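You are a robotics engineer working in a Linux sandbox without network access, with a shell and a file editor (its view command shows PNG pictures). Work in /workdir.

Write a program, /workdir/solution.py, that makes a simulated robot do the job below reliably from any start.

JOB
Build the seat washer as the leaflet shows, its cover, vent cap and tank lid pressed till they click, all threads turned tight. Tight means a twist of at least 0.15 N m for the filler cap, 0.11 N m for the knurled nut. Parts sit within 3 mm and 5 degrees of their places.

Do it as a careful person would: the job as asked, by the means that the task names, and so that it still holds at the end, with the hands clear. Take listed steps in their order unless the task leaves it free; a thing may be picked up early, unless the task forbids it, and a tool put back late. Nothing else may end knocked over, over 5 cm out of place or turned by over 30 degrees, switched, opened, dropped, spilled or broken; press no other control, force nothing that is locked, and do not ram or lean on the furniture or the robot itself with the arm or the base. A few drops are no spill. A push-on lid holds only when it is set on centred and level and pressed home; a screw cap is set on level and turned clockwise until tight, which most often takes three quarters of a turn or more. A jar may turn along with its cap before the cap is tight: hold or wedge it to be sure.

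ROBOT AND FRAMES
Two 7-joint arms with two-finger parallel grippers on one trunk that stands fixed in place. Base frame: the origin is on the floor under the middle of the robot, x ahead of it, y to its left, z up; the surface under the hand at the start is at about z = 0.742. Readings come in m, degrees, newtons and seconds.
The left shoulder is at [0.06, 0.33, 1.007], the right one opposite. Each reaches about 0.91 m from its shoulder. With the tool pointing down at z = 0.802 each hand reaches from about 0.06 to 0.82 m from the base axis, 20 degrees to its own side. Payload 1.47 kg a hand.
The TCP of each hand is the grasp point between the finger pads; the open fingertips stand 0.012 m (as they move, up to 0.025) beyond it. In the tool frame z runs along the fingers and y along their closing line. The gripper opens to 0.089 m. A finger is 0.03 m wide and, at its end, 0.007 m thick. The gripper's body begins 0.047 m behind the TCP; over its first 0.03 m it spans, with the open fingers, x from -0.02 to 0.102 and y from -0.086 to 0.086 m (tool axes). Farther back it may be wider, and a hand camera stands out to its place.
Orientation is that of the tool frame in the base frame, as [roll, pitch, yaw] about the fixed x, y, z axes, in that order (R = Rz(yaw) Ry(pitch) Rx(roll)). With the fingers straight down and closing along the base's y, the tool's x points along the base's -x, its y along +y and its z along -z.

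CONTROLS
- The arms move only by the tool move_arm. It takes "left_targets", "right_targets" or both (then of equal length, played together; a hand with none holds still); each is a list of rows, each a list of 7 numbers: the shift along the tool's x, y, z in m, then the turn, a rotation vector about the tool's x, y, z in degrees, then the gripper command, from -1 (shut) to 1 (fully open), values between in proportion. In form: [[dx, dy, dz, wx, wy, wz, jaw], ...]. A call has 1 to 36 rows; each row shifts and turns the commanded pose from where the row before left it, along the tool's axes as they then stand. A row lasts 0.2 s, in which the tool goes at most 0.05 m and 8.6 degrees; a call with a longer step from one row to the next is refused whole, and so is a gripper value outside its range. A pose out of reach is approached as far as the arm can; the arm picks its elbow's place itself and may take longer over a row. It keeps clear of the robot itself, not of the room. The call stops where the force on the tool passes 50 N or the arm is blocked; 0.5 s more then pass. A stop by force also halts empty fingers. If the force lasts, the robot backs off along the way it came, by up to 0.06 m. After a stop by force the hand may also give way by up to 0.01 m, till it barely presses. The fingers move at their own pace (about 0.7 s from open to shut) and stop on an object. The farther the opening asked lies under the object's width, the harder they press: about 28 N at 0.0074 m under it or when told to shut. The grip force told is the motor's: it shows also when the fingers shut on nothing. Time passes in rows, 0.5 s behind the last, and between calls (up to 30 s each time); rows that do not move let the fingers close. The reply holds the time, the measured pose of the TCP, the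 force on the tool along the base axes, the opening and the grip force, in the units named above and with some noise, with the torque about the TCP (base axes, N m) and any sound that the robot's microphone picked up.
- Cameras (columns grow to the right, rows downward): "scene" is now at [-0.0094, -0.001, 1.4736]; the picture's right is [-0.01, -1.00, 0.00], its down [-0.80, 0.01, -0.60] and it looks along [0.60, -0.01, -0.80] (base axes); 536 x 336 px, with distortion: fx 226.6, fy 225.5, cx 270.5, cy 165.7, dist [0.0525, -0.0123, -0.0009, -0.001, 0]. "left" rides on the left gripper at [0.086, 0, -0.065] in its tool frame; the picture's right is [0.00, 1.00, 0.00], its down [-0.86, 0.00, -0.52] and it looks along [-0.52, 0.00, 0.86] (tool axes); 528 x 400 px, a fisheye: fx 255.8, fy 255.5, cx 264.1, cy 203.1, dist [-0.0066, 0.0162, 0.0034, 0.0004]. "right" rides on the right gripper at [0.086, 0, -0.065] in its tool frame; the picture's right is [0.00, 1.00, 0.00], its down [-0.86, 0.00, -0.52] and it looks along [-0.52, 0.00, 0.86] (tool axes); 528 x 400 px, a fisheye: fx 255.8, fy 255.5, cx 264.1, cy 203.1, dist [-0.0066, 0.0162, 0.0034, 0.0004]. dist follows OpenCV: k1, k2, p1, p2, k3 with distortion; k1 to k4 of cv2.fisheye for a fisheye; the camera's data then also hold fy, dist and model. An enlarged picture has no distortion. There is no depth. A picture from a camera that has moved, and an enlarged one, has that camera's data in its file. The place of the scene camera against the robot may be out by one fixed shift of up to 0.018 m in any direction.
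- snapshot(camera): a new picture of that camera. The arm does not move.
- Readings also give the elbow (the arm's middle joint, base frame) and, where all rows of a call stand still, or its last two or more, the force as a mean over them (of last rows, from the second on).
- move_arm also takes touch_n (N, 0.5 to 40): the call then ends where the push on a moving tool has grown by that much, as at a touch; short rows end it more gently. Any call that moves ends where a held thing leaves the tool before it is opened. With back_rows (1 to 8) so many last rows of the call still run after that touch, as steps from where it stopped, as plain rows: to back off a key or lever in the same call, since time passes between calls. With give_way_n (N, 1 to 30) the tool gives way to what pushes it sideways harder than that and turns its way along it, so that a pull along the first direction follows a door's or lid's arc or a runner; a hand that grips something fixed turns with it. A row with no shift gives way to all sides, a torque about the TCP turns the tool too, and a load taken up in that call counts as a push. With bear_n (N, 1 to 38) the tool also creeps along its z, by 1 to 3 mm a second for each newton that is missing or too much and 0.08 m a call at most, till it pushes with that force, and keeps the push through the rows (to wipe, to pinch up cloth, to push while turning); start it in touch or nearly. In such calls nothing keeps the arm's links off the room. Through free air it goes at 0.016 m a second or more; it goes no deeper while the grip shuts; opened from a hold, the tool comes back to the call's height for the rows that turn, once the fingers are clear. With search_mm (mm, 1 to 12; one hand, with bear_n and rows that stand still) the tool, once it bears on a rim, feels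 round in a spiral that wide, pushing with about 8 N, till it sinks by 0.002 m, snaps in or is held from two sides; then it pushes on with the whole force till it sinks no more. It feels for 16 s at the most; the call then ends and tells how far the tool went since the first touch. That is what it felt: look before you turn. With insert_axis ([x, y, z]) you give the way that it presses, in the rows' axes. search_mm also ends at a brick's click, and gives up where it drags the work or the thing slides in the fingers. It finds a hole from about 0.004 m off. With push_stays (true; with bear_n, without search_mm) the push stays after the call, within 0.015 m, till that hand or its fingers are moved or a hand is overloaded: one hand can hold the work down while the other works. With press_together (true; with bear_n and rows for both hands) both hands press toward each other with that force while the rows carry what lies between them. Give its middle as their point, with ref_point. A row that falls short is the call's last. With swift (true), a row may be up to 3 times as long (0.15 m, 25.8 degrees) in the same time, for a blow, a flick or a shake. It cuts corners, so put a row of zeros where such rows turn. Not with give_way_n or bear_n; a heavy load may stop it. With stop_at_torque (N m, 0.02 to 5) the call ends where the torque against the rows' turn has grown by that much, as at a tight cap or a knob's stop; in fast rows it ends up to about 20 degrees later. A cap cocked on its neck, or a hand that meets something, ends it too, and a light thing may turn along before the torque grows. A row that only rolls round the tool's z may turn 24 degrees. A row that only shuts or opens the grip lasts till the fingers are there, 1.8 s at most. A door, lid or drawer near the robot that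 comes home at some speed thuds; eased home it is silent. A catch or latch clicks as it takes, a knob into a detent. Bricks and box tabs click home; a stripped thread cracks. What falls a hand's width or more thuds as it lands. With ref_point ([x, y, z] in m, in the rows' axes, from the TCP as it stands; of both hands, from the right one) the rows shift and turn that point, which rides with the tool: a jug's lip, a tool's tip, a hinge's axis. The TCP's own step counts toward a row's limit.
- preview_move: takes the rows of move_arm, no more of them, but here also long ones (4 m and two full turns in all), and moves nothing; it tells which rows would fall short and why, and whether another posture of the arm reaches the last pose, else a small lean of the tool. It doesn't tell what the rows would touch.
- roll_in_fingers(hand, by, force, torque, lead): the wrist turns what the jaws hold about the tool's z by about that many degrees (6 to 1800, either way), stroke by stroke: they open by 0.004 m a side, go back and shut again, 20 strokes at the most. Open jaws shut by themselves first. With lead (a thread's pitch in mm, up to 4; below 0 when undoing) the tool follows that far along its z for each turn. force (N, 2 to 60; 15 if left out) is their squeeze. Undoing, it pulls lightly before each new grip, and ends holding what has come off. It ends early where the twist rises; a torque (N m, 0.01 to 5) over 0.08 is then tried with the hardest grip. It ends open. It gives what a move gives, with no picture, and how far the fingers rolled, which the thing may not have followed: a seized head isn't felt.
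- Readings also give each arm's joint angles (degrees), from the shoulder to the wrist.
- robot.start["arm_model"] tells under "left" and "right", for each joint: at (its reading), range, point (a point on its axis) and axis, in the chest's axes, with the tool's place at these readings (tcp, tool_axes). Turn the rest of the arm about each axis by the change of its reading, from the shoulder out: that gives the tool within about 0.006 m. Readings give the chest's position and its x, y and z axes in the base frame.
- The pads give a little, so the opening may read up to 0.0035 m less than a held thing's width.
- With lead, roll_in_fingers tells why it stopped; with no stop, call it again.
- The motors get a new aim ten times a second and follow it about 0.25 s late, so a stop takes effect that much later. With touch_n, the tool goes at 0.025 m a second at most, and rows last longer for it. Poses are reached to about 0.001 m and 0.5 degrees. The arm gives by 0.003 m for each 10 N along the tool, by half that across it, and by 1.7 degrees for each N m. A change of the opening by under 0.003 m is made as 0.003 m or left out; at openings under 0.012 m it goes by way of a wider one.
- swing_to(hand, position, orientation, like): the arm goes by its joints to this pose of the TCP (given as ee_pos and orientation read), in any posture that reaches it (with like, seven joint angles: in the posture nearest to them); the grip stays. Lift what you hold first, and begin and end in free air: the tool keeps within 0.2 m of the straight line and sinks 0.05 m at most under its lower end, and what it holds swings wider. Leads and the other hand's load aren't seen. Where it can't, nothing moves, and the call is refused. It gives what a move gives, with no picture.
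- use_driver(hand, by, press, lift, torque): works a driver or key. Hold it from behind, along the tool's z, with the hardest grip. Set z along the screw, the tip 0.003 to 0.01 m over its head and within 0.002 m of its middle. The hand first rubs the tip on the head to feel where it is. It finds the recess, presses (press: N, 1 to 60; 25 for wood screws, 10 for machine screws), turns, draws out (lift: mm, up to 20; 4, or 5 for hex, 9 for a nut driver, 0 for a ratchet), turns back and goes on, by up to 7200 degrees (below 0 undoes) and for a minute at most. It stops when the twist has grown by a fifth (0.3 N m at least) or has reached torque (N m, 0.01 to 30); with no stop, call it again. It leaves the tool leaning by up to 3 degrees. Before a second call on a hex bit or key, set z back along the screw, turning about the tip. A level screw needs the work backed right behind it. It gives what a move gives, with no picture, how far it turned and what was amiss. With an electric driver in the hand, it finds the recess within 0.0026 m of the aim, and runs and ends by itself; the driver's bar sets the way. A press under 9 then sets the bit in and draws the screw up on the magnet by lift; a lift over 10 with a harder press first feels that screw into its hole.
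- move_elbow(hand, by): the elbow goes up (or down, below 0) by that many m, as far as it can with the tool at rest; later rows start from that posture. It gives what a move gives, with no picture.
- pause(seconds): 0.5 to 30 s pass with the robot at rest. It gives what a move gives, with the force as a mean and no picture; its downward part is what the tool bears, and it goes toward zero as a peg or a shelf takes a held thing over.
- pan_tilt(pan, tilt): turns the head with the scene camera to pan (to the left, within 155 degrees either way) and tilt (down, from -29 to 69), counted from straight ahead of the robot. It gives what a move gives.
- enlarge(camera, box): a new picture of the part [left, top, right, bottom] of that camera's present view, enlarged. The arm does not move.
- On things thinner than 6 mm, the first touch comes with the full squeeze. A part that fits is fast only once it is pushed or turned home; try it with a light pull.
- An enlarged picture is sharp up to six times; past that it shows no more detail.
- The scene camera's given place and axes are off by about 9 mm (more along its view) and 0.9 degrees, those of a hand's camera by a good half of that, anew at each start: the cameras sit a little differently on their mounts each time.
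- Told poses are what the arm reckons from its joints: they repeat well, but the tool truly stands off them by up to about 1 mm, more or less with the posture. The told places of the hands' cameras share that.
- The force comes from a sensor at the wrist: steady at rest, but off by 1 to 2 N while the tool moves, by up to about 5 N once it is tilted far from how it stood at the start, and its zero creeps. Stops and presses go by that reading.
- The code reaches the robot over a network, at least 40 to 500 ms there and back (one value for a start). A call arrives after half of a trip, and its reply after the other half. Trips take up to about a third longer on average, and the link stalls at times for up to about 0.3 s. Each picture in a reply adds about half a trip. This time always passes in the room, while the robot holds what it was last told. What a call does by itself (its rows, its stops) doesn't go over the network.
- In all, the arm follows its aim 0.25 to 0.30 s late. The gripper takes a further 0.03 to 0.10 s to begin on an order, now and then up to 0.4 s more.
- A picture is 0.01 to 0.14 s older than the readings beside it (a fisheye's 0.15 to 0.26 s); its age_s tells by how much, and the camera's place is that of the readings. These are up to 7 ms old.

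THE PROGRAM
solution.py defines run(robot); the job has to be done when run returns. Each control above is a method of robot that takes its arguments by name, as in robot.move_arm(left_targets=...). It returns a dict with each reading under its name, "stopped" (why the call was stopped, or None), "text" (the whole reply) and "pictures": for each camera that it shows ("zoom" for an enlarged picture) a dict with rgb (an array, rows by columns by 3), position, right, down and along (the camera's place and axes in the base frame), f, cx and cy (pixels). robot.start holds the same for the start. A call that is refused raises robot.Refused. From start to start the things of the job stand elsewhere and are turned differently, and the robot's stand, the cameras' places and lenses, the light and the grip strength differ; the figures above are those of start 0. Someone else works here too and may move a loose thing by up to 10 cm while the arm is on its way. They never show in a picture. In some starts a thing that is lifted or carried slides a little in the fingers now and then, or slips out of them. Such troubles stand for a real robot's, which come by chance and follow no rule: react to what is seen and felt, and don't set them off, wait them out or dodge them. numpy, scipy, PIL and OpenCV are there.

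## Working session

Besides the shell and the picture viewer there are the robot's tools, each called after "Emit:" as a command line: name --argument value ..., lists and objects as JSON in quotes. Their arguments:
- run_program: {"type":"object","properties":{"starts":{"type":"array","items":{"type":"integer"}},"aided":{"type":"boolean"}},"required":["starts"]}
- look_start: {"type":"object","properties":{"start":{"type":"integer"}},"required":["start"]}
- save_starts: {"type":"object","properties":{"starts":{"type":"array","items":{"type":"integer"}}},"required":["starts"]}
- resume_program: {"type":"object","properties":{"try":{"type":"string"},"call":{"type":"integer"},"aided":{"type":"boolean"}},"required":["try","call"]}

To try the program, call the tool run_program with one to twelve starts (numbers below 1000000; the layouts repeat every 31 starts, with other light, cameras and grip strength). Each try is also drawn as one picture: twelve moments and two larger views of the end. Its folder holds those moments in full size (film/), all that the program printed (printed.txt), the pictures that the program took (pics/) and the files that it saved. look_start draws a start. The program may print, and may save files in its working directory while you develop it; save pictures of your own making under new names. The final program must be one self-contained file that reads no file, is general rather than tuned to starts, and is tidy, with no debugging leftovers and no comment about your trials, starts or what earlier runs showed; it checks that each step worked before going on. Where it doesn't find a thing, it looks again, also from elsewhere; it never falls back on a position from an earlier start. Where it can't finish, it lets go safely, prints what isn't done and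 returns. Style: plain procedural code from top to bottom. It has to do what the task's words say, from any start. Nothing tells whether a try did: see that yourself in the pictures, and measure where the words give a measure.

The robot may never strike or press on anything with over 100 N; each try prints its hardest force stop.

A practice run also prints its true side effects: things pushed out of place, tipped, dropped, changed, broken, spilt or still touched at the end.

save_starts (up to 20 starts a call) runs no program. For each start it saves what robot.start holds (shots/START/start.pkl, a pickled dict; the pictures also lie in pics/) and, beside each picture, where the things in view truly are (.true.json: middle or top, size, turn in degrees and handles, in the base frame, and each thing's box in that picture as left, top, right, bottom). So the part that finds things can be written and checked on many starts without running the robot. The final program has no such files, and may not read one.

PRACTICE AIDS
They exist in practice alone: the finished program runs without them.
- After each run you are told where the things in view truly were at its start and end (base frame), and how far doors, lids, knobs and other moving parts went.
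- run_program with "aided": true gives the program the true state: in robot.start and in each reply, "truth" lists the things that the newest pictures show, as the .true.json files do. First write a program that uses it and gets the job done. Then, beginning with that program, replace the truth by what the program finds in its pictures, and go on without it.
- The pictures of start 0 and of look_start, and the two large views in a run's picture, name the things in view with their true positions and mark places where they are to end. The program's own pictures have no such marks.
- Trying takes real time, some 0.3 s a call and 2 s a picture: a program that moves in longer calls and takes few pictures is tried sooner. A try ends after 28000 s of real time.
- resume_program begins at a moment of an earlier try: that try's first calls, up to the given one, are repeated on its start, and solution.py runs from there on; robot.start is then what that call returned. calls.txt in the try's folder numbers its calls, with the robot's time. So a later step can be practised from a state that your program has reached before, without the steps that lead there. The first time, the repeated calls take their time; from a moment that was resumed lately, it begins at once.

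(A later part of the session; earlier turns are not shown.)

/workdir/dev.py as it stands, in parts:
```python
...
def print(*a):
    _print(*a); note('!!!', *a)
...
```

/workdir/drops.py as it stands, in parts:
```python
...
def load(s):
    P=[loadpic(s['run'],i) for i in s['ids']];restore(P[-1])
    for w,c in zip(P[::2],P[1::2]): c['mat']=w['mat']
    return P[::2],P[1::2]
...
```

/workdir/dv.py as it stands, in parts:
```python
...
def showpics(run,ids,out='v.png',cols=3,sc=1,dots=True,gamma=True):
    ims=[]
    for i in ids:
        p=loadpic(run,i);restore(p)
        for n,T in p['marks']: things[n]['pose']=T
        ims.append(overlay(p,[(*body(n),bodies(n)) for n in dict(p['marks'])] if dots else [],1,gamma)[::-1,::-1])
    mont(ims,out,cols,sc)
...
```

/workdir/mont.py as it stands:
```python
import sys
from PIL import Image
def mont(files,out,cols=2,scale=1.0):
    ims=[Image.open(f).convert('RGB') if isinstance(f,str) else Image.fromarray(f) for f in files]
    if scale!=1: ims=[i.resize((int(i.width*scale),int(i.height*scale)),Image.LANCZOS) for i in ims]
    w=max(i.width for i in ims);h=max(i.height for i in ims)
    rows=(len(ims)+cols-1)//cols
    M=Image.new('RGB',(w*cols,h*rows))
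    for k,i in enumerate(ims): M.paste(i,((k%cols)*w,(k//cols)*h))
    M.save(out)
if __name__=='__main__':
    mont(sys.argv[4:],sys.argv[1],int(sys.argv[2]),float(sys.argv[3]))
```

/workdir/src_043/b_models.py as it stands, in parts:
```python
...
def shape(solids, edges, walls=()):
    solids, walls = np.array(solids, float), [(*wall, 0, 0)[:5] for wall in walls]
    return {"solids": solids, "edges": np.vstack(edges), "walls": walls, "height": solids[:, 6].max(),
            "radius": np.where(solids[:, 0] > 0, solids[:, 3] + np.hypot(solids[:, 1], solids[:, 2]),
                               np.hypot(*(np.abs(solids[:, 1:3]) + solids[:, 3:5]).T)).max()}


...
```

```bash
cd /workdir; for d in runs/043_*; do echo "== $d"; awk '/checkpoint cover/,/checkpoint foam/' $d/log.txt | grep -E "PLAN|swing|J\[|!!!|washer|held" | cut -c1-190 | sed 's/F \[[^]]*\] Tz [-0-9.]*//' | head -19; done | cut -c1-170 | head -170
```

```text
== runs/043_start104
PLAN cover final 18 left pinch 58 back 0 tilt 60 from [440. 190. 771.] roll -61 to [647.  29. 767.] roll -4
#271 564s swing R 0  [379.8, -499.9, 1042.2]  g 54.8 0.1 J[-64, -37, 25, 137, 26, 68, -51]  
#272 566s swing L 0  [414.2, 110.7, 992.4]  g 29.3 0.1 J[30, -1, 16, 116, -26, 82, -54]  
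#276 573s move_ L 11 {'touch_n': 5} [414.3, 110.7, 830.6]  g 72.5 0.1 J[36, 12, 9, 127, -33, 60, -41]  
#278 577s move_ L 15 {'touch_n': 5} [414.6, 110.2, 779.4]  g 72.5 0.0 J[36, 19, 8, 127, -37, 54, -36]  
#281 586s move_ L 21  [641.5, 32.4, 964.4]  g 58.0 27.2 J[40, 19, -11, 105, 153, 4, -150]  
#283 592s swing L 0  [641.2, 31.2, 1033.6]  g 58.0 27.9 J[29, 12, -9, 123, -32, -17, 28]  
   washer 0.92 141 d[0.13 0.89 0.37] r[ 0.1  -0.03  0.15] [647.55  29.53 742.37] tilt 0.1 yaw -89.5
   held cover 0.7 d[ 0.34 -0.49  0.66] r[0.06 0.48 0.44]
#288 604s move_ L 23 {'touch_n': 3} [641.7, 32.1, 849.8]  g 58.0 27.5 J[38, 39, -16, 123, -14, -42, 17] stopped in row 23 (left hand): TOUCH 
   washer 0.93 189 d[ 0.05 -0.32 -0.05] r[ 0.09 -0.04  0.06] [647.61  29.21 741.95] tilt 0.1 yaw -89.4
#294 615s swing L 0  [646.9, 28.3, 992.4]  g 66.1 0.0 J[26, 40, 3, 56, -3, 83, -1]  
   washer 0.88 328 d[-0.03 -0.06  0.46] r[-0.   -0.05 -0.16] [647.57  29.15 742.46] tilt 0.1 yaw -89.6
#301 627s move_ L 5  [646.5, 29.2, 897.1]  g 42.0 0.1  stopped in row 3 (left hand): the held thing left the tool 
== runs/043_start126
PLAN cover RELAY 39 right pinch 58 back 0 tilt 75 from [ 747. -335.  771.] roll 45 to [427.  43. 742.] roll -1
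#272 554s swing L 0  [380.2, 500.3, 1041.9]  g 54.8 0.0 J[-64, -36, 24, 137, 26, 68, -50]  
#273 556s swing R 0  [769.8, -297.8, 992.2]  g 30.0 0.0 J[10, 52, -1, 40, -21, 84, -41]  
#277 562s move_ R 9 {'touch_n': 5} [769.9, -298.1, 839.2]  g 65.9 0.0 J[10, 61, -1, 47, -21, 74, -37]  
#279 566s move_ R 16 {'touch_n': 5} [768.0, -298.1, 781.2]  g 65.9 0.1 J[9, 64, -1, 50, -22, 68, -35]  
#282 574s move_ R 16  [419.1, 35.7, 930.3]  g 55.9 16.1 J[-33, -23, 82, 149, 176, 40, -154]  
#284 swing_to REFUSED it found no way there; nothing moved
#286 580s move_ R 26 {'touch_n': 5} [419.9, 35.1, 895.7]  g 55.9 16.2 J[-40, -64, 98, 150, 176, 49, -112]  {'right hand out of reach, approached as far as the arm c
#287 580s move_ R 19 {'touch_n': 5} [419.6, 35.4, 894.6]  g 55.9 16.0 J[-39, -66, 98, 150, 176, 49, -110]  {'right hand out of reach, approached as far as the arm 
#288 581s move_ R 18 {'touch_n': 5} [419.8, 35.2, 894.7]  g 55.9 15.9 J[-39, -66, 98, 150, 176, 49, -110]  {'right hand out of reach, approached as far as the arm 
!!! cover: the arm can't reach there
#292 swing_to REFUSED it found no way there; nothing moved
#294 589s move_ R 24 {'touch_n': 5} [419.5, 35.4, 894.1]  g 55.9 15.7 J[-39, -67, 98, 150, 176, 49, -109]  {'right hand out of reach, approached as far as the arm 
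#295 590s move_ R 18 {'touch_n': 5} [419.5, 35.4, 894.3]  g 55.9 15.8 J[-39, -67, 98, 150, 176, 49, -109]  {'right hand out of reach, approached as far as the arm 
#296 591s move_ R 18 {'touch_n': 5} [419.5, 35.4, 894.3]  g 55.9 16.4 J[-39, -67, 98, 150, 176, 49, -109]  {'right hand out of reach, approached as far as the arm 
!!! cover: the arm can't reach there
#300 swing_to REFUSED it found no way there; nothing moved
#302 598s move_ R 24 {'touch_n': 5} [419.3, 35.5, 893.9]  g 55.9 15.3 J[-39, -66, 98, 150, 175, 49, -109]  {'right hand out of reach, approached as far as the arm ca
#303 599s move_ R 18 {'touch_n': 5} [419.4, 35.5, 892.9]  g 55.9 16.3 J[-39, -66, 98, 150, 175, 49, -109]  {'right hand out of reach, approached as far as the arm 
== runs/043_start132
PLAN cover final 20 right pinch 58 back 0 tilt 60 from [366. -30. 771.] roll 31 to [ 613. -137.  766.] roll -3
#228 545s swing L 0  [379.7, 500.2, 1041.9]  g 54.7 0.1 J[-64, -37, 25, 137, 26, 68, -51]  
#229 548s swing R 0  [367.2, 53.7, 992.3]  g 29.5 0.1 J[62, 26, -5, 79, -14, 102, -31]  
#233 557s move_ R 11 {'touch_n': 5} [367.1, 53.2, 830.6]  g 72.0 0.1 J[61, 34, -3, 94, -14, 80, -26]  
#235 562s move_ R 15 {'touch_n': 5} [366.8, 52.7, 777.3]  g 72.0 0.1 J[62, 38, -4, 95, -13, 73, -24]  
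#238 572s move_ R 20  [606.5, -138.3, 964.0]  g 58.1 20.2 J[78, 11, -58, 121, 168, 7, -159]  
#240 swing_to REFUSED it found no way there; nothing moved
   washer 0.98 97 d[-0.19  0.48 -0.28] r[ 0.13 -0.1  -0.13] [ 612.96 -136.25  741.72] tilt 0.2 yaw -87.9
   held cover 0.69 d[-0.27 -0.31  0.53] r[0.03 0.45 0.24]
#245 586s move_ R 23 {'touch_n': 3} [607.4, -138.5, 871.5]  g 58.1 20.2 J[83, 32, -62, 127, 161, 23, -135] stopped in row 19 (right hand): TOUCH 
#246 590s move_ R 16 {'bear_n': 10, 'insert_axis': [-0.86, -0.0, 0.51]} [607.3, -138.4, 850.1]  g 58.1 19.7 J[82, 35, -60, 127, 163, 27, -134]  
   washer 0.97 144 d[-0.27  0.07 -0.02] r[ 0.12 -0.11  0.12] [ 612.69 -136.18  741.98] tilt 0.2 yaw -87.8
#251 602s swing R 0  [612.5, -136.6, 992.0]  g 66.0 0.0 J[20, 22, 0, 85, 0, 73, 2]  
   washer 0.85 355 d[ 0.6  -0.17 -0.07] r[ 0.04 -0.18  0.06] [ 613.29 -136.34  741.93] tilt 0.2 yaw -87.7
#258 614s move_ R 5  [611.3, -137.4, 910.0]  g 42.0 0.0  stopped in row 4 (right hand): the held thing left the tool 
== runs/043_start49
PLAN cover final 24 right pinch 58 back 0 tilt 75 from [ 486. -117.  771.] roll -29 to [698. -20. 767.] roll -18
#301 609s swing L 0  [379.6, 500.0, 1042.3]  g 54.8 0.1 J[-64, -37, 25, 137, 26, 68, -50]  
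#302 612s swing R 0  [566.7, -133.1, 992.0]  g 30.0 0.1 J[17, 25, 1, 78, 7, 90, 28]  
#306 620s move_ R 11 {'touch_n': 5} [566.8, -132.6, 829.4]  g 72.1 0.0 J[17, 33, 2, 94, 7, 67, 26]  
#308 624s move_ R 15 {'touch_n': 5} [565.2, -132.5, 779.4]  g 72.1 0.1 J[17, 37, 2, 95, 8, 61, 25]  
#311 632s move_ R 18  [691.3, -22.3, 963.3]  g 57.5 21.2 J[40, 25, -14, 105, -152, 25, 164]  
#313 swing_to REFUSED it found no way there; nothing moved
   washer 0.92 24 d[-0.46 -0.41  0.61] r[ 0.04 -0.02 -0.08] [697.95 -20.52 742.61] tilt 0.0 yaw -91.0
!!! cover: the base isn't where it was
#320 swing_to REFUSED it found no way there; nothing moved
#322 650s move_ R 26 {'touch_n': 5} [520.4, -115.2, 853.8]  g 57.5 21.6 J[39, 10, -7, 150, -160, 56, 174]  
   held cover 0.87 d[0.32 0.19 0.25] r[-0.01  0.41 -0.12]
#325 655s move_ R 13 {'touch_n': 2.5} [520.1, -115.3, 822.6]  g 57.5 21.9 J[32, 16, 0, 149, -161, 61, 175] stopped in row 11 (right hand): TOUCH 
#329 664s swing R 0  [650.0, -19.8, 1016.1]  g 65.9 0.0 J[29, 29, 2, 73, -9, 66, 33]  
#332 667s swing R 0  [549.9, 70.0, 1016.7]  g 88.8 0.1 J[39, 23, 4, 82, -12, 65, 47]  
#335 670s swing R 0  [672.5, -110.5, 1016.7]  g 88.8 0.0 J[21, 25, 0, 80, -5, 63, 23]  
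PLAN cover final 13 right pinch 58 back 0 tilt 8 from [ 527. -113.  742.] roll 5 to [698. -20. 766.] roll 3
#338 680s swing R 0  [525.7, -113.6, 991.9]  g 88.8 0.0 J[19, 2, 6, 113, 0, 57, -4]  
#344 688s move_ R 11 {'touch_n': 5} [526.9, -113.2, 839.7]  g 72.1 0.2 J[24, 14, 0, 125, 1, 33, -5]  
== runs/043_start50
PLAN cover final 19 right pinch 58 back 0 tilt 45 from [524. -98. 771.] roll -60 to [649. -23. 767.] roll 89
#234 476s swing L 0  [379.9, 499.7, 1041.9]  g 54.9 0.0 J[-64, -36, 25, 137, 26, 68, -50]  
#235 479s swing R 0  [439.7, -86.2, 992.2]  g 29.7 0.0 J[14, -23, 26, 146, -47, 32, 85]  
#239 486s move_ R 11 {'touch_n': 5} [440.0, -86.5, 831.6]  g 71.7 0.1 J[3, 4, 39, 145, -95, 35, 133]  
#241 490s move_ R 15 {'touch_n': 5} [439.3, -87.8, 777.2]  g 71.7 0.1 J[5, 17, 37, 144, -107, 42, 144]  
#244 500s move_ R 26  [644.3, -18.2, 966.6]  g 58.0 21.5 J[45, 38, -5, 74, -45, 73, -76]  
   washer 0.85 314 d[-0.22  0.11  1.2 ] r[ 0.07  0.07 -0.05] [648.72 -22.63 743.2 ] tilt 0.1 yaw -92.4
   held cover 0.91 d[ 0.15  0.18 -0.58] r[-0.01  0.04  0.03]
#248 510s move_ R 23 {'touch_n': 3} [644.0, -18.2, 853.8]  g 58.0 21.6 J[46, 45, -7, 79, -46, 64, -67] stopped in row 23 (right hand): TOUCH 
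   washer 0.87 181 d[ 0.18 -0.23  0.87] r[ 0.04 -0.03  0.  ] [648.9  -22.86 742.87] tilt 0.1 yaw -92.4
#254 520s swing R 0  [648.3, -22.3, 992.7]  g 66.4 0.1 J[26, 44, 2, 49, -2, 87, -59]  
   washer 0.89 258 d[-0.13 -0.41  1.06] r[ 0.12 -0.01  0.06] [648.77 -23.28 743.06] tilt 0.1 yaw -92.3
#261 531s move_ R 5  [647.7, -23.4, 901.1]  g 42.3 0.1  stopped in row 3 (right hand): the held thing left the tool 
== runs/043_start52
PLAN cover final 20 right pinch 58 back 0 tilt 60 from [ 445. -202.  771.] roll 39 to [596. -90. 767.] roll 9
#271 580s swing L 0  [379.2, 500.2, 1042.4]  g 54.7 0.2 J[-64, -37, 25, 137, 26, 68, -50]  
#272 583s swing R 0  [464.4, -119.8, 992.2]  g 29.2 0.1 J[52, 15, -16, 95, -15, 93, -40]  
#276 590s move_ R 11 {'touch_n': 5} [464.2, -120.1, 830.6]  g 72.1 0.1 J[49, 25, -14, 108, -14, 71, -34]  
#278 594s move_ R 15 {'touch_n': 5} [463.4, -120.7, 778.2]  g 72.1 0.0 J[50, 31, -15, 109, -13, 64, -34]  
#280 598s move_ R 5  [463.4, -120.5, 810.1]  g 49.0 3.7  stopped in row 5 (right hand): the held thing left the tool 
!!! cover: it slipped out of the fingers
#283 604s swing R 0  [396.2, -202.0, 1016.6]  g 59.2 0.0 J[49, -36, -20, 142, -22, 61, 40]  
#286 608s swing R 0  [372.0, -111.6, 1016.7]  g 88.7 0.2 J[76, -32, -30, 137, -29, 65, 60]  
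#289 612s swing R 0  [486.1, -292.0, 1016.6]  g 88.7 0.0 J[16, -20, -9, 133, -6, 54, 10]  
#292 617s swing R 0  [411.2, -145.6, 1016.5]  g 88.7 0.1 J[42, -25, -10, 136, -14, 58, 40]  
#295 620s swing R 0  [371.8, -55.5, 1016.1]  g 88.7 0.0 J[46, -20, 0, 131, -12, 59, 52]  
#298 624s swing R 0  [501.2, -234.8, 1016.5]  g 88.7 0.0 J[20, -15, -6, 129, -6, 53, 17]  
PLAN cover final 22 right pinch 58 back 0 tilt 60 from [ 450. -197.  771.] roll 41 to [596. -90. 767.] roll 9
#301 643s swing R 0  [465.4, -114.4, 991.6]  g 88.7 0.0 J[52, 15, -16, 95, -16, 93, -41]  
#305 650s move_ R 11 {'touch_n': 5} [465.3, -115.0, 830.8]  g 72.1 0.0 J[50, 26, -14, 108, -15, 70, -35]  
#307 654s move_ R 15 {'touch_n': 5} [464.1, -115.2, 778.8]  g 72.1 0.0 J[50, 31, -15, 109, -14, 64, -34]  
#310 663s move_ R 19  [588.5, -92.8, 965.0]  g 56.8 27.5 J[47, 5, -21, 122, 150, 9, -150]  
#312 swing_to REFUSED it found no way there; nothing moved
== runs/043_start54
PLAN cover final 19 right pinch 58 back 0 tilt 60 from [588.  24. 771.] roll 97 to [ 670. -110.  767.] roll -3
#252 531s swing L 0  [379.6, 500.2, 1041.6]  g 55.2 0.1 J[-64, -37, 25, 137, 26, 68, -50]  
#253 534s swing R 0  [515.6, 65.9, 992.7]  g 30.0 0.0 J[51, 21, 0, 90, -33, 67, -86]  
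#257 541s move_ R 11 {'touch_n': 5} [515.4, 65.7, 830.5]  g 72.0 0.1 J[50, 32, -1, 100, -40, 50, -73]  
#259 545s move_ R 15 {'touch_n': 5} [515.8, 65.6, 778.7]  g 72.0 0.1 J[51, 38, -2, 100, -42, 45, -69]  
#262 555s move_ R 26  [663.9, -112.4, 965.7]  g 58.0 24.7 J[51, 19, -30, 106, 161, 3, -151]  
#264 swing_to REFUSED it found no way there; nothing moved
   washer 0.93 97 d[-0.83  0.16  0.5 ] r[ 0.03 -0.02  0.13] [ 669.54 -109.61  742.5 ] tilt 0.0 yaw -177.1
   held cover 0.74 d[-0.06  0.07 -0.15] r[-0.01 -0.05 -0.07]
#269 568s move_ R 23 {'touch_n': 3} [662.5, -112.1, 850.5]  g 58.0 24.4 J[64, 37, -45, 113, 164, 21, -139] stopped in row 23 (right hand): TOUCH 
   washer 0.94 202 d[0.21 0.01 0.62] r[ 0.03 -0.01 -0.06] [ 669.74 -109.59  742.62] tilt 0.0 yaw -177.2
#275 580s swing R 0  [669.9, -109.9, 991.6]  g 66.1 0.1 J[20, 39, 0, 58, 0, 83, 2]  
   washer 0.9 276 d[ 0.14 -0.11  0.67] r[-0.06 -0.02 -0.09] [ 669.88 -109.71  742.67] tilt 0.1 yaw -177.3
#282 592s move_ R 5  [668.4, -110.1, 907.8]  g 42.0 0.0  stopped in row 4 (right hand): the held thing left the tool 
== runs/043_start55
PLAN cover final 20 right pinch 58 back 0 tilt 75 from [ 400. -167.  771.] roll 3 to [626. -42. 767.] roll 5
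#234 492s swing L 0  [379.6, 499.8, 1041.8]  g 55.4 0.0 J[-64, -37, 25, 137, 26, 68, -50]  
#235 495s swing R 0  [471.0, -126.1, 991.8]  g 29.6 0.1 J[27, 10, 0, 99, -1, 86, -3]  
#239 502s move_ R 11 {'touch_n': 5} [470.6, -126.0, 829.6]  g 72.2 0.1 J[26, 19, 0, 114, -1, 62, -3]  
#241 507s move_ R 15 {'touch_n': 5} [471.2, -124.6, 778.7]  g 72.2 0.0 J[26, 25, 0, 114, -1, 56, -2]  
#244 515s move_ R 17  [619.0, -44.4, 962.1]  g 57.7 26.8 J[-18, 37, 52, 133, 6, -53, -32]  
   washer 0.96 83 d[ 0.21 -0.69 -0.57] r[-0.11  0.04 -0.67] [625.97 -42.51 741.43] tilt 0.1 yaw -90.4
   held cover 0.83 d[ 0.19  0.16 -0.16] r[-0.01  0.07 -0.14]
#248 525s move_ R 23 {'touch_n': 3} [619.3, -46.0, 848.2]  g 57.7 27.2 J[-11, 58, 43, 127, -4, -65, -36] stopped in row 23 (right hand): TOUCH 
   washer 0.95 121 d[-0.05  0.39 -0.63] r[-0.2   0.04  0.04] [625.92 -42.12 741.37] tilt 0.2 yaw -90.4
#254 538s swing R 0  [626.7, -40.9, 991.8]  g 65.9 0.0 J[26, 35, 1, 64, -1, 82, -3]  
   washer 0.87 333 d[-0.12 -0.35  0.6 ] r[-0.4   0.08  0.65] [625.79 -42.47 742.6 ] tilt 0.4 yaw -89.7
#261 550s move_ R 5  [625.5, -42.3, 907.0]  g 42.1 0.0  stopped in row 4 (right hand): the held thing left the tool 
== runs/043_start57
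PLAN cover final 20 right pinch 58 back 0 tilt 75 from [ 565. -290.  771.] roll -94 to [ 645. -140.  766.] roll -5
#277 665s swing L 0  [379.9, 499.8, 1042.5]  g 55.3 0.1 J[-64, -36, 24, 137, 26, 68, -50]  
#278 669s swing R 0  [541.9, -368.7, 991.9]  g 29.6 0.1 J[-28, 0, 17, 114, 16, 66, 89]  
#282 677s move_ R 11 {'touch_n': 5} [542.2, -368.7, 829.2]  g 71.6 0.1 J[-26, 14, 17, 126, 17, 40, 84]  
#284 682s move_ R 15 {'touch_n': 5} [542.3, -368.2, 778.0]  g 71.6 0.0 J[-25, 21, 16, 127, 18, 32, 82]  
#287 693s move_ R 25  [638.1, -141.9, 962.2]  g 57.6 21.6 J[-12, 10, 31, 128, -170, 31, 168]  
#289 swing_to REFUSED it found no way there; nothing moved
   washer 0.88 49 d[-0.19  0.25 -0.59] r[ 0.01 -0.01  0.24] [ 644.73 -139.52  741.41] tilt 0.0 yaw -89.9
   held cover 0.79 d[ 0.41 -0.24 -0.52] r[0.02 0.3  0.24]
#294 708s move_ R 23 {'touch_n': 3} [638.3, -141.3, 847.9]  g 57.6 21.7 J[-10, 27, 29, 130, -174, 49, 164] stopped in row 23 (right hand): TOUCH 
   washer 0.99 71 d[-0.18 -0.16 -0.31] r[ 0.16  0.05 -0.06] [ 644.56 -139.68  741.69] tilt 0.2 yaw -90.0
#300 723s swing R 0  [645.0, -140.5, 991.7]  g 66.0 0.0 J[18, 29, 0, 73, 0, 78, 3]  
   washer 0.79 354 d[ 0.47 -0.04 -0.  ] r[ 0.05  0.01 -0.16] [ 645.03 -139.72  742.  ] tilt 0.0 yaw -90.2
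#307 737s move_ R 5  [644.8, -140.1, 904.0]  g 42.0 0.1  stopped in row 3 (right hand): the held thing left the tool 
== runs/043_start75
PLAN cover final 24 right pinch 58 back 0 tilt 60 from [ 578. -251.  771.] roll 68 to [694. -90. 766.] roll 14
#262 520s swing L 0  [380.1, 499.9, 1042.1]  g 55.2 0.0 J[-64, -37, 25, 137, 26, 68, -51]  
#263 522s swing R 0  [567.0, -167.5, 992.1]  g 29.6 0.2 J[30, 19, 0, 91, -28, 83, -62]  
#267 529s move_ R 11 {'touch_n': 5} [566.6, -167.9, 830.8]  g 72.1 0.0 J[29, 29, 0, 102, -31, 64, -52]  
#269 533s move_ R 15 {'touch_n': 5} [568.5, -167.4, 778.2]  g 72.1 0.0 J[30, 35, -3, 102, -32, 59, -49]  
#272 542s move_ R 20  [688.7, -91.8, 964.3]  g 58.0 21.7 J[13, 22, 12, 102, 133, 4, -140]  
#274 548s swing R 0  [688.9, -92.4, 1033.9]  g 58.0 21.7 J[-12, 20, 24, 110, -68, -14, 51]  
   washer 0.96 113 d[-0.22 -0.29 -0.14] r[-0.11  0.08 -0.1 ] [693.65 -89.96 741.86] tilt 0.1 yaw -90.1
   held cover 0.71 d[-0.23  0.03 -0.6 ] r[-0.01 -0.37 -0.06]
#279 559s move_ R 23 {'touch_n': 3} [687.3, -93.2, 850.4]  g 58.0 21.9 J[23, 41, -12, 117, -27, -42, 19] stopped in row 23 (right hand): TOUCH 
   washer 0.95 148 d[0.33 0.16 0.03] r[-0.11  0.06  0.12] [693.98 -89.8  742.03] tilt 0.1 yaw -90.0
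#285 571s swing R 0  [694.2, -89.2, 992.4]  g 66.0 0.0 J[20, 48, 2, 43, -1, 88, -9]  
   washer 0.82 333 d[ 0.01 -0.57  0.44] r[-0.23  0.13  0.01] [693.98 -90.36 742.44] tilt 0.3 yaw -90.0
#292 582s move_ R 5  [693.7, -90.2, 907.8]  g 42.0 0.1  stopped in row 4 (right hand): the held thing left the tool 
== runs/043_start78
PLAN cover RELAY 34 right pinch 58 back 30 tilt 60 from [ 708. -503.  771.] roll 91 to [450.   3. 742.] roll 17
#246 495s swing L 0  [380.0, 500.3, 1041.6]  g 54.8 0.2 J[-64, -37, 25, 137, 26, 68, -51]  
#247 498s swing R 0  [682.2, -413.0, 991.6]  g 29.6 0.1 J[22, 14, -25, 110, -42, 34, -55]  
#253 508s move_ R 17 {'touch_n': 5} [696.1, -428.9, 786.2]  g 65.5 0.1 J[21, 41, -31, 108, -58, 12, -29]  
#256 516s move_ R 18  [439.6, -10.6, 959.6]  g 58.0 24.0 J[40, -10, 2, 141, 143, 13, -148]  
```

```bash
cd /workdir; python3 - <<'E'
import pickle,glob,pprint
s=pickle.load(open(sorted(glob.glob('shots/*/start.pkl'))[0],'rb'))
pprint.pprint(s['arm_model'],width=200)
E
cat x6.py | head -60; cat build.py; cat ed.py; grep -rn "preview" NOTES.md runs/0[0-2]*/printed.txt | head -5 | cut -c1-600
```

```text
{'left': {'at': [121.51, -42.05, -88.8, 101.48, -42.44, 82.3, -139.8],
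          'axis': [[0.0, 0.0, -1.0], [0.8526, -0.5226, 0.0], [-0.35, -0.5711, -0.7425], [0.4058, 0.6219, -0.6697], [-0.7577, 0.6387, 0.1339], [0.6443, 0.7647, -0.0012], [0.0008, 0.001, 1.0]],
          'point': [[0.06, 0.33, 0.0], [0.06, 0.33, 0.0], [0.1626, 0.4973, 0.2176], [0.2069, 0.4692, 0.2183], [0.506, 0.2856, 0.229], [0.506, 0.2856, 0.229], [0.5641, 0.2365, 0.132]],
          'range': [[-175.0, 175.0], [-116.0, 118.0], [-175.0, 175.0], [-3.0, 181.0], [-175.0, 175.0], [-95.0, 178.0], [-175.0, 175.0]],
          'slides': [False, False, False, False, False, False, False],
          'tcp': [0.564, 0.2364, -0.0178],
          'tool_axes': [[-1.0, -0.0015, 0.0008], [-0.0015, 1.0, -0.001], [-0.0008, -0.001, -1.0]]},
 'right': {'at': [83.96, -25.37, -48.98, 114.76, -19.1, 82.84, -139.63],
           'axis': [[0.0, 0.0, 1.0], [-0.9945, 0.1052, 0.0], [-0.0451, -0.426, 0.9036], [-0.5809, 0.747, 0.3233], [0.7569, 0.6418, -0.1231], [-0.6469, 0.7626, -0.0016], [0.0023, -0.0002, -1.0]],
           'point': [[0.06, -0.33, 0.0], [0.06, -0.33, 0.0], [0.0468, -0.4548, 0.2648], [0.0895, -0.428, 0.2795], [0.3719, -0.2216, 0.3101], [0.3719, -0.2216, 0.3101], [0.4301, -0.1725, 0.2132]],
           'range': [[-175.0, 175.0], [-116.0, 118.0], [-175.0, 175.0], [-3.0, 181.0], [-175.0, 175.0], [-95.0, 178.0], [-175.0, 175.0]],
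           'slides': [False, False, False, False, False, False, False],
           'tcp': [0.4304, -0.1725, 0.0634],
           'tool_axes': [[-1.0, 0.0011, -0.0023], [0.0011, 1.0, -0.0002], [0.0023, -0.0002, -1.0]]}}

def run(robot):
    dev_begin(robot)
    things.clear()
    now.update(robot=robot, reply=robot.start, mount={}, mat={}, told={}, failed=[],
               asked=dict.fromkeys(SIDE, FULLY_OPEN), step=None, held=None, lost=None, fast=set(), catches=0)
    rng = np.random.default_rng(SEED + int(abs(robot.start["left_ee_pos"][0] * 1e4 + robot.start["right_ee_pos"][1] * 1e6)))
    for hand in SIDE: calibrate(hand)
    survey()
    names = list(POOL); rng.shuffle(names); done = 0
    for name in names:
        if done >= DROPS: break
        step = [s for s in STEPS if s.name == name][0]
        try:
            clear_hands(); now.update(lost=None, failed=[], step=name)
            if name not in things: continue
            start = things[name]["pose"]
            plan = plan_move(name, start, start if not lying(start) else shift(*middle_of(name)[:2], FLOOR), 20, bodies(name))
            if plan.cost > 45: continue
            pick(plan); hand = plan.hand
            a = tool(hand); go(hand, leaned(hand, raised(a, 30)), step=15, within=99)
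            top = leaned(hand, raised(a, rng.uniform(125, 145)))
            target = things["base"]["pose"][:3, 3]
            d = (target - a[:3, 3])[:2]; share = rng.uniform(0.1, 1) * max(1 - 110 / np.linalg.norm(d), 0.1)
            end = shift(*d * share) @ top
            end = leaned(hand, turn(end[:3, 1] * rng.choice([-1, 1]) * rng.uniform(10, 40), end[:3, 3]) @ end)
            go(hand, top, end, within=99)
            grip(hand, opening(hand) + 14); grip(hand, plan.pinch.width - plan.pinch.squeeze)
            if holding(hand, plan.pinch): continue
            done += 1
        except (Trouble, robot.Refused) as e:
            note("!!! (setup)", name, e); continue
        first, moves, t0, result = None, [], now["reply"]["clock"], "LOOP"
        checkpoint("drop_" + name, first=STEPS.index(step))
        for _ in range(6):
            try:
                clear_hands()
                if now["lost"]: seek(now["lost"])
                now["lost"] = None
                t = true_of(name, middle_of(name))
                if first is None: first = t and (t["centre"], t["tilt"])
                for _ in range(5):
                    plan, final = plan_step(step)
                    if final: break
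                    moves.append('%s%.0f>%.0f' % ('' if plan.name == name else plan.name + ':', lean_of(plan.start), lean_of(plan.goal)))
                    pick(plan); set_down(plan.goal)
                    if now["lost"]:
                        seek(plan.name); now["lost"] = None
                else: break
                if moves:
                    pick(plan); set_down(rested(SHAPES[name], squared(now["held"].start, name)) if not lying(plan.start) else plan.start)
                    now["lost"] = None
                result = "OK"; break
            except (Trouble, robot.Refused) as e:
                note("!!!", name, e); moves.append('[%s]' % e); result = "FAIL"
                if moves[-2:] == ['[no hand can get at it]'] * 2: break
            except Exception:
                note(traceback.format_exc()); result = "CRASH"; break
        t = true_of(name, middle_of(name))
        note("RESULT", result, name, first, ' '.join(moves), '-> tilt', t and t["tilt"], 'mine %.0f' % lean_of(things[name]["pose"]), '%.0fs' % (now["reply"]["clock"] - t0))
"""build.py [exp.py|-] [run_dir tag]   (no arguments: the final program)"""
import glob,sys,base64,pickle
src='\n\n'.join(open(f).read().rstrip('\n')+'\n' for f in sorted(glob.glob('/workdir/src/[a-z]_*.py')))
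if len(sys.argv)>1:
    st=None
    if len(sys.argv)>3:
        raw=open(f'/workdir/runs/{sys.argv[2]}/state_{sys.argv[3]}.pkl','rb').read();d=pickle.loads(raw);d['calls']=int(sys.argv[4]) if len(sys.argv)>4 else d['calls'];raw=pickle.dumps(d);st=base64.b64encode(raw).decode();print('resume at call',pickle.loads(raw)['calls'])
    src+='\nRESUME=%r\n'%st+open('/workdir/dev.py').read()
    if sys.argv[1]!='-': src+=open(sys.argv[1]).read()
else:
    src=''.join(l for l in src.splitlines(True) if 'if DEBUG:' not in l)
compile(src,'solution.py','exec');open('/workdir/solution.py','w').write(src);print(src.count('\n'),'lines')
def sub(f,a,b):
    f='/workdir/src/'+[x for x in __import__('os').listdir('/workdir/src') if x.startswith(f)][0]
    s=open(f).read();assert s.count(a)==1,(f,a,s.count(a));open(f,'w').write(s.replace(a,b))
def redef(f,name,new):
    import re
    f='/workdir/src/'+[x for x in __import__('os').listdir('/workdir/src') if x.startswith(f)][0]
    s=open(f).read();m=re.search(r'^def %s\(.*?(?=^\S|\Z)'%name,s,re.S|re.M);assert m,name
    tail=m.group(0)[len(m.group(0).rstrip('\n')):]
    open(f,'w').write(s[:m.start()]+(new.strip('\n')+tail if new else '')+s[m.end():])
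```

```bash
cd /workdir; cat src/e_looking.py src/b_steps.py; python3 ctx.py 043_start82 '!!! cover' 14 12 1 200; python3 ctx.py 043_start49 '!!! cover' 6 3 1 200
```

```text
# ---------------------------------------------------------------- looking

FOUND, PLAINLY, CLEARLY = 0.4, 0.53, 0.75   # shares of a model's edges that a close look shows
SOFT = ("seal", "foam", "boot")             # the kinds that give in the fingers


def enlarged(hand, box, rows=None):
    zoom = call("enlarge", camera=hand, box=[int(side) for side in box])["pictures"]["zoom"]
    return develop({"rgb": zoom["rgb"][:rows], "f": zoom["f"], "centre": np.array([zoom["cx"], zoom["cy"]]),
                    "camera": tool(hand) @ now["mount"][hand], "tool": tool(hand), "gap": opening(hand),
                    "mat": now["mat"].get(hand)})


def wide(hand):
    """A wide picture of what lies beyond the fingers. It also tells how the mat looks to that camera."""
    picture = enlarged(hand, (114, 0, 414, 300), 436)
    picture["mat"] = now["mat"][hand] = mat_colour(picture)
    return picture


def look(hand, point, size):
    """A picture round a point, size pixels of the fisheye wide."""
    local = carry(inverse(tool(hand) @ now["mount"][hand]), point)
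    middle = (264, 203) + 256 * unit(local[:2]) * np.arctan2(np.hypot(*local[:2]), local[2])
    corner_at = np.clip(middle - size / 2, 0, (528 - size, 400 - size))
    return enlarged(hand, [*corner_at, *corner_at + size])


def calibrate(hand):
    """Finds where the camera truly sits on the hand, from the outline of the fingers at two openings."""
    now["mount"][hand] = CAMERA_MOUNT
    for x in (560, 620, 680):
        views = []
        for gap, box in ((20, (199, 180, 329, 310)), (FULLY_OPEN, (124, 190, 404, 400))):
            grip(hand, gap)
            views.append((dict(enlarged(hand, box), camera=CAMERA_MOUNT), hand_shape(opening(hand))))
        share, mount = mount_from(views)
        if share > CLEARLY:
            now["mount"][hand] = mount
            return
        swing(hand, shift(x, 250 * SIDE[hand], FLOOR + HIGH) @ pointing(0, 30))
    raise Impasse(f"the {hand} camera doesn't show the fingers")


def mount_from(views):
    """The share of the fingers' edges that the views show, and the camera's pose on the hand that fits them best."""
    best = (0, np.eye(4))
    for depth in np.arange(-30, 31, 2.0):
        right, down, _ = CAMERA_MOUNT[:3, :3].T
        pose = shift(*unit(Z * fingertip(20) - CAMERA_MOUNT[:3, 3]) * depth)
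        _, pose = sweep([views[0][0]], views[0][1], [pose], grid(0.8, (right, 20), (down, 20)), 0.8, None)
        pose, share, _ = refine(views, pose, (8, 8, 8, 0.8, 0.8, 0.8), None, expected=np.eye(4),
                                windows=(1.5, 1.5, 1.0, 0.6, 0.4, 0.3))
        if share > best[0]:
            best = (share, pose)
    return best[0], FINGER_OFFSET @ inverse(best[1]) @ CAMERA_MOUNT


def body(name):
    return SHAPES[things[name]["kind"]], things[name]["pose"]


def bodies(*without):
    return [body(name) for name in things if name not in without]


def fitted(name):
    return name in things and things[name]["fitted"]


def middle_of(name):
    model, pose = body(name)
    return carry(pose, Z * model["height"] / 2)


def relocate(name, pose):
    """Puts a thing at a new pose in the robot's mind; what is fitted to the base goes with it."""
    change = pose @ inverse(things[name]["pose"])
    things[name]["pose"] = pose
    if name == "base":
        for thing in things.values():
            if thing["fitted"]:
                thing["pose"] = change @ thing["pose"]


def built(but=None):
    """The names of the base and of the parts fitted to it, and the one shape that they make."""
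    names, base = ["base"] + [name for name in things if fitted(name) and name != but], things["base"]["pose"]
    return names, joined([(body(name)[0], (inverse(base) @ things[name]["pose"])[:3, 3]) for name in names])


def swivelled(name, pose):
    """A pose of a part and, if that would show, the same turned a little either way about the upright."""
    middle = carry(pose, Z * body(name)[0]["height"] / 2)
    return [turn(Z * yaw, middle) @ pose for yaw in (range(-15, 16, 3) if name in OBLONG or lying(pose) else [0])]


def sight(picture, name, slack, least, loose=False):
    """Looks for a thing near where it is thought to be. Returns the share of its edges that were found."""
    (model, pose), others, reach = body(name), bodies(name), 8 if loose else 1.4
    poses = swivelled(name, pose) if loose else [pose]
    _, found = sweep([picture], model, poses, grid(0.7, (X, reach), (Y, reach)), 0.7, others)
    found, share, count = refine([(picture, model)], found, slack, others, expected=found if loose else pose)
    if count < 20 or share < least:
        return 0
    things[name]["pose"] = found
    return share


def sight_askew(picture, name, upright, rise, least):
    """Looks for a part that leans, or stands up to rise higher than in a pose."""
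    model, others = body(name)[0], bodies(name)
    poses = [turn(turn(Z * heading)[:3, 0] * lean, carry(upright, Z * model["height"] / 2)) @ upright
             for lean in (0, 8, 16, 24) for heading in range(0, 360, 45 if lean else 360)]
    _, pose = sweep([picture], model, poses, grid(1.3, (X, 7), (Y, 7), (Z, rise / 2 + 2)) + Z * rise / 2, 1.3, others)
    pose, share, count = refine([(picture, model)], pose, (3, 3, 3, 6, 6, 3), others, windows=(2, 1.5, 1, 0.6, 0.4))
    if count < 20 or share < least:
        return 0
    things[name]["pose"] = pose if name in OBLONG else pose @ turn(Z * bearing((inverse(pose) @ upright)[:3, 0]))
    return share


def sight_held(picture, name, in_hand):
    """Finds how a part sits in the fingers; it may have slid along them or turned between them."""
    kind, others, hand_pose = things[name]["kind"], bodies(name), picture["tool"]
    squash = np.diag([1, min(picture["gap"] / now["held"].pinch.width, 1) if kind in SOFT else 1, 1, 1])
    model, axes, expected = SHAPES[kind], hand_pose[:3, :3], hand_pose @ squash @ in_hand
    pose, share, _ = refine([(picture, model)], expected, (0.6, 0.3, 0.5, 0.5, 1, 1), others, axes, expected)
    pad, slack = carry(hand_pose, Z * (fingertip(picture["gap"]) - 8)), (3, 0.3, 3, 0.5, 4, 1)
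    pitched = [turn(axes[:, 1] * pitch, pad) @ expected for pitch in range(-32, 33, 4)]
    starts = [sweep([picture], model, poses, grid(1, (axes[:, 0], 12), (axes[:, 2], 14)), 1, others)[1]
              for poses in (pitched, swivelled(name, expected))]
    fits = [refine([(picture, model)], start, slack, others, axes) for start in starts]
    if max(share, *[fit[1] for fit in fits]) < PLAINLY:   # rings seen end on leave their depth and their tilt in doubt
        ray = unit(pad - picture["camera"][:3, 3])
        across = grid(0.5, (np.cross(ray, axes[:, 1]), 14))
        starts = [sweep([picture], model, [shift(*ray * depth) @ tilted], across, 0.5, others)[1]
                  for depth in range(-15, 16, 3) for tilted in pitched[::2]]
        fits += [refine([(picture, model)], start, slack, others, axes) for start in starts]
    slid, slid_share, _ = max(fits, key=lambda fit: fit[1] - np.linalg.norm(turn_of(fit[0] @ inverse(expected))) / 200)
    against_its_weight = (carry(slid, bulk_of(kind)) - carry(expected, bulk_of(kind)))[2] > 1.5
    if slid_share > share + (0.25 if against_its_weight else 0.08):
        pose, share = slid, slid_share
    things[name]["pose"] = hand_pose @ inverse(squash) @ inverse(hand_pose) @ pose
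    things[name]["pose"][:3, :3] = Rotation.from_matrix(things[name]["pose"][:3, :3]).as_matrix()
    return share
# ---------------------------------------------------------------- the leaflet
# Each step: the part, what it sits on, its place there, how far above that place it first meets
# anything and how far above it comes to rest, the push that gets it there, and how it is made fast.

Step = namedtuple("Step", "name parent place entry rest push fastening")
STEPS = [
    Step("first seal", "base", (*CLEAN_SIDE, 24), 8, 0, 6, None),
    Step("second seal", "base", (*DIRTY_SIDE, 24), 8, 0, 6, None),
    Step("boot", "base", (0, 0, 24), 26, 0, 8, None),
    Step("motor", "boot", (0, 0, 4.2), 32, 0, 10, None),
    Step("impeller", "motor", (0, 0, 57.9), 24, 0, 8, None),
    Step("nut", "motor", (0, 0, 69.8), 12, 5.7, 4, "thread"),
    Step("cover", "base", (0, 0, 24), 86, 1.5, 10, "click"),
    Step("foam", "cover", (0, 0, 96), 7, 0, 4, None),
    Step("vent", "cover", (0, 0, 96.3), 18, 1.5, 10, "click"),
    Step("clean", "base", (*CLEAN_SIDE, 32.7), 16, 0, 10, None),
    Step("strainer", "clean", (0, 0, 99), 15, 0, 5, None),
    Step("cap", "clean", (0, 0, 102), 21, 9, 5, "thread"),
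    Step("waste", "base", (*DIRTY_SIDE, 32.7), 16, 0, 10, None),
    Step("float", "waste", (0, 0, 66), 31, 0, 4, None),
    Step("lid", "waste", (0, 0, 90), 7, 1, 10, "click"),
    Step("nozzle", "base", (*HOLDER, 24), 23, 0, 8, None),
]Traceback (most recent call last):
  File "/workdir/ctx.py", line 4, in <module>
    k=[i for i,l in enumerate(L) if re.search(sys.argv[2],l)][int(sys.argv[5]) if len(sys.argv)>5 else 0]
      ~~~~~~~~~~~~~~~~~~~~~~~~~~~~~~~~~~~~~~~~~~~~~~~~~~~~~~~^^^^^^^^^^^^^^^^^^^^^^^^^^^^^^^^^^^^^^^^^^^^
IndexError: list index out of range
Traceback (most recent call last):
  File "/workdir/ctx.py", line 4, in <module>
    k=[i for i,l in enumerate(L) if re.search(sys.argv[2],l)][int(sys.argv[5]) if len(sys.argv)>5 else 0]
      ~~~~~~~~~~~~~~~~~~~~~~~~~~~~~~~~~~~~~~~~~~~~~~~~~~~~~~~^^^^^^^^^^^^^^^^^^^^^^^^^^^^^^^^^^^^^^^^^^^^
IndexError: list index out of range
```

```bash
cd /workdir; python3 ctx.py 043_start82 '!!! cover' 8 3 0 200; python3 ctx.py 043_start49 '!!! cover' 6 3 0 200; cat ctx.py sp.py; grep -h "washer" runs/043_*/log.txt | awk '$1=="washer" && ($3<70 || $2<0.62)' | head -30
```

```text
#264 526s R 4 [610.4, -256.9, 808.3] F [0.4, -0.8, -1.2]  g 57.7 22.6 
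#265 532s R 22 [689.2, -91.3, 963.6] F [-0.4, -0.4, 0.1]  g 57.7 22.4  
#266 533s R 4 [689.0, -92.0, 1034.1] F [-0.5, -0.8, 0.1]  g 57.7 22.3 
#267 swing_to REFUSED it found no way there; nothing moved
#268 534s R 4 [688.6, -91.9, 963.2] F [-0.6, -0.4, -0.3]  g 57.7 22.2 
#269 536s R 7 {touch_n: 5} [688.3, -91.2, 943.0] F [-0.2, -0.5, 0.2]  g 57.7 22.5 
#270 picture right
 washer 0.93 29 d[2.78 0.61 0.22] r[0.01 -0.02 0.19] [698.17 -88.99 742.22] tilt 0.0 yaw -89.9
!!! cover: the base isnt where it was
#271 538s R 5 [688.1, -91.3, 973.2] F [-0.5, -0.5, -0.2]  g 57.7 22.2 
#272 541s R 8 [525.2, -11.1, 973.1] F [-0.6, -0.6, 0.0]  g 57.7 22.5 
#273 542s R 4 [525.2, -11.7, 1043.1] F [-0.6, -0.4, -0.2]  g 57.7 22.1 
#312 634s R 4 [691.8, -22.5, 1033.7] F [0.8, -2.2, -4.1]  g 57.5 21.8 
#313 swing_to REFUSED it found no way there; nothing moved
#314 635s R 4 [690.7, -22.4, 962.8] F [0.6, -2.4, -4.1]  g 57.5 21.8 
#315 637s R 7 {touch_n: 5} [691.1, -23.2, 942.8] F [0.8, -2.4, -3.9]  g 57.5 21.3 
#316 picture right
 washer 0.92 24 d[-0.46 -0.41 0.61] r[0.04 -0.02 -0.08] [697.95 -20.52 742.61] tilt 0.0 yaw -91.0
!!! cover: the base isnt where it was
#317 639s R 5 [690.7, -23.8, 973.1] F [0.9, -2.3, -4.1]  g 57.5 21.4 
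#318 642s R 8 [519.5, -115.4, 973.1] F [1.0, -2.2, -3.8]  g 57.5 22.0 
#319 643s R 4 [519.4, -116.3, 1043.8] F [0.7, -2.2, -4.0]  g 57.5 22.0 
import sys,re
# ctx.py run pattern before after [nth] [width]
L=open('/workdir/runs/%s/log.txt'%sys.argv[1]).read().split('\n')
k=[i for i,l in enumerate(L) if re.search(sys.argv[2],l)][int(sys.argv[5]) if len(sys.argv)>5 else 0]
for l in L[max(k-int(sys.argv[3]),0):k+int(sys.argv[4])+1]:
    l=re.sub(r'\s+',' ',l);l=re.sub(r"J\[.*?\]|Tz \S+|'insert_axis': \[.*?\]|move_ | \((right|left) hand\)","",l).replace("'","").replace('[ ','[');print(l[:int(sys.argv[6]) if len(sys.argv)>6 else 150])
exec(open('/workdir/dv.py').read())
a=sys.argv
ids=[int(x) for x in a[2].split(',')]
showpics(a[1],ids,cols=int(a[3]) if len(a)>3 else min(3,len(ids)),sc=float(a[4]) if len(a)>4 else 1,dots=not(len(a)>5))
   washer 0.92 24 d[-0.46 -0.41  0.61] r[ 0.04 -0.02 -0.08] [697.95 -20.52 742.61] tilt 0.0 yaw -91.0
   washer 0.88 49 d[-0.19  0.25 -0.59] r[ 0.01 -0.01  0.24] [ 644.73 -139.52  741.41] tilt 0.0 yaw -89.9
   washer 0.93 29 d[2.78 0.61 0.22] r[ 0.01 -0.02  0.19] [698.17 -88.99 742.22] tilt 0.0 yaw -89.9
```

```bash
cd /workdir; python3 - <<'E'
exec(open('/workdir/dv.py').read())
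import cv2,numpy as np
ims=[]
for r,i in (('043_start82',270),('043_start49',316),('043_start57',292)):
    import glob
    try:
        showpics(r,[i],cols=1,sc=0.8); ims.append(cv2.imread('v.png'))
    except Exception as e: print(r,e)
h=min(i.shape[0] for i in ims)
cv2.imwrite('v.png',np.hstack([i[:h] for i in ims]))
E
cat dv.py | head -40
```

```text
import glob,pickle,sys,time
for f in sorted(glob.glob('/workdir/src/[a-y]_*.py')): exec(compile(open(f).read(),f,'exec'))
from mont import mont
now['failed']=[]
np.set_printoptions(precision=2,suppress=True,linewidth=170)
def oldpic(p,mount=None):
    T=np.eye(4);T[:3,3]=p['tool'][0]*1000;T[:3,:3]=p['tool'][1]
    return develop(dict(rgb=p['rgb'],f=p['f'],centre=np.array([p['cx'],p['cy']]),tool=T,camera=T@(CAMERA_MOUNT if mount is None else mount),gap=p.get('gap',.0888)*1000))
def oldmount(c):
    return CAMERA_MOUNT@shift(*c[:3]*1000)@turn(np.degrees(c[3:]))
def overlay(pic,items,sc=1,gamma=False):
    im=pic['rgb']
    if gamma: im=(np.sqrt(im/255.)*255).astype(np.uint8)
    im=cv2.resize(im,None,fx=sc,fy=sc,interpolation=cv2.INTER_CUBIC)
    for model,pose,others in items:
        for p in pixels(pic,carry(pose,outline(pic,model,pose,others)[:,:3])):
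            cv2.circle(im,(int(((p[0]+.5)*sc-.5)*16),int(((p[1]+.5)*sc-.5)*16)),14,(255,0,255),-1,cv2.LINE_AA,4)
    return im
def pstr(T): return '%s tilt %.1f yaw %.1f'%(T[:3,3].round(2),angle_between(T[:3,2],Z),bearing(T[:3,0]))
def fitparams(make,g,pics,poses,slack=(5,5,1.0,.3,.3,10),prior=0.3):
    """fit named dimensions of a model (edges only) over pictures"""
    from scipy.optimize import least_squares
    K=list(g);x0=np.array([g[k] for k in K],float);x=x0.copy();P0=list(poses);poses=list(poses);n=len(pics)
    for w in(2,1.5,1.0,.7,.5,.5):
        m=make(dict(zip(K,x)));M=[]
        for i,p in enumerate(pics):
            eye=p['camera'][:3,3];E=m['edges'];W=carry(poses[i],E[:,:3])
            ok=in_frame(p,pixels(p,W))&unhidden(W,eye,m,poses[i],-.35)&unhidden(W,eye,hand_shape(p['gap']),p['tool'],-.1)
            at,nr=edge_normals(p,poses[i],E);d,s=nearest_edges(p,at,nr,max(1.5,w*pixels_per_mm(p,poses[i][:3,3])));M.append((at+nr*d[:,None],nr,ok&(s>2)))
        def mk(i,d): return shift(*d[:3])@turn(d[3:],P0[i][:3,3])@P0[i]
        def res(v):
            E=make(dict(zip(K,v)))['edges'];D=v[len(K):].reshape(n,6)
            return np.concatenate([((pixels(p,carry(mk(i,D[i]),E[:,:3]))-M[i][0])*M[i][1]).sum(1)*M[i][2] for i,p in enumerate(pics)]+[(v[:len(K)]-x0)*prior,(D/slack).ravel()*2])
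        D=np.zeros(n*6) if w==2 else v[len(K):]
        v=least_squares(res,np.r_[x,D],loss='soft_l1',f_scale=.6,max_nfev=12).x;x=v[:len(K)];poses=[mk(i,v[len(K):].reshape(n,6)[i]) for i in range(n)]
    return dict(zip(K,x.round(2).tolist())),poses
def loadpic(run,i):
    f=open('/workdir/runs/%s/p%04d.pkl'%(run,i),'rb');p=pickle.load(f);p['rgb']=cv2.imdecode(p['png'],1);p['marks']=[]
    if int(run[:3])<30: p['camera']=p['tool']@FINGER_OFFSET@inverse(p['tool'])@p['camera']
    while True:
```

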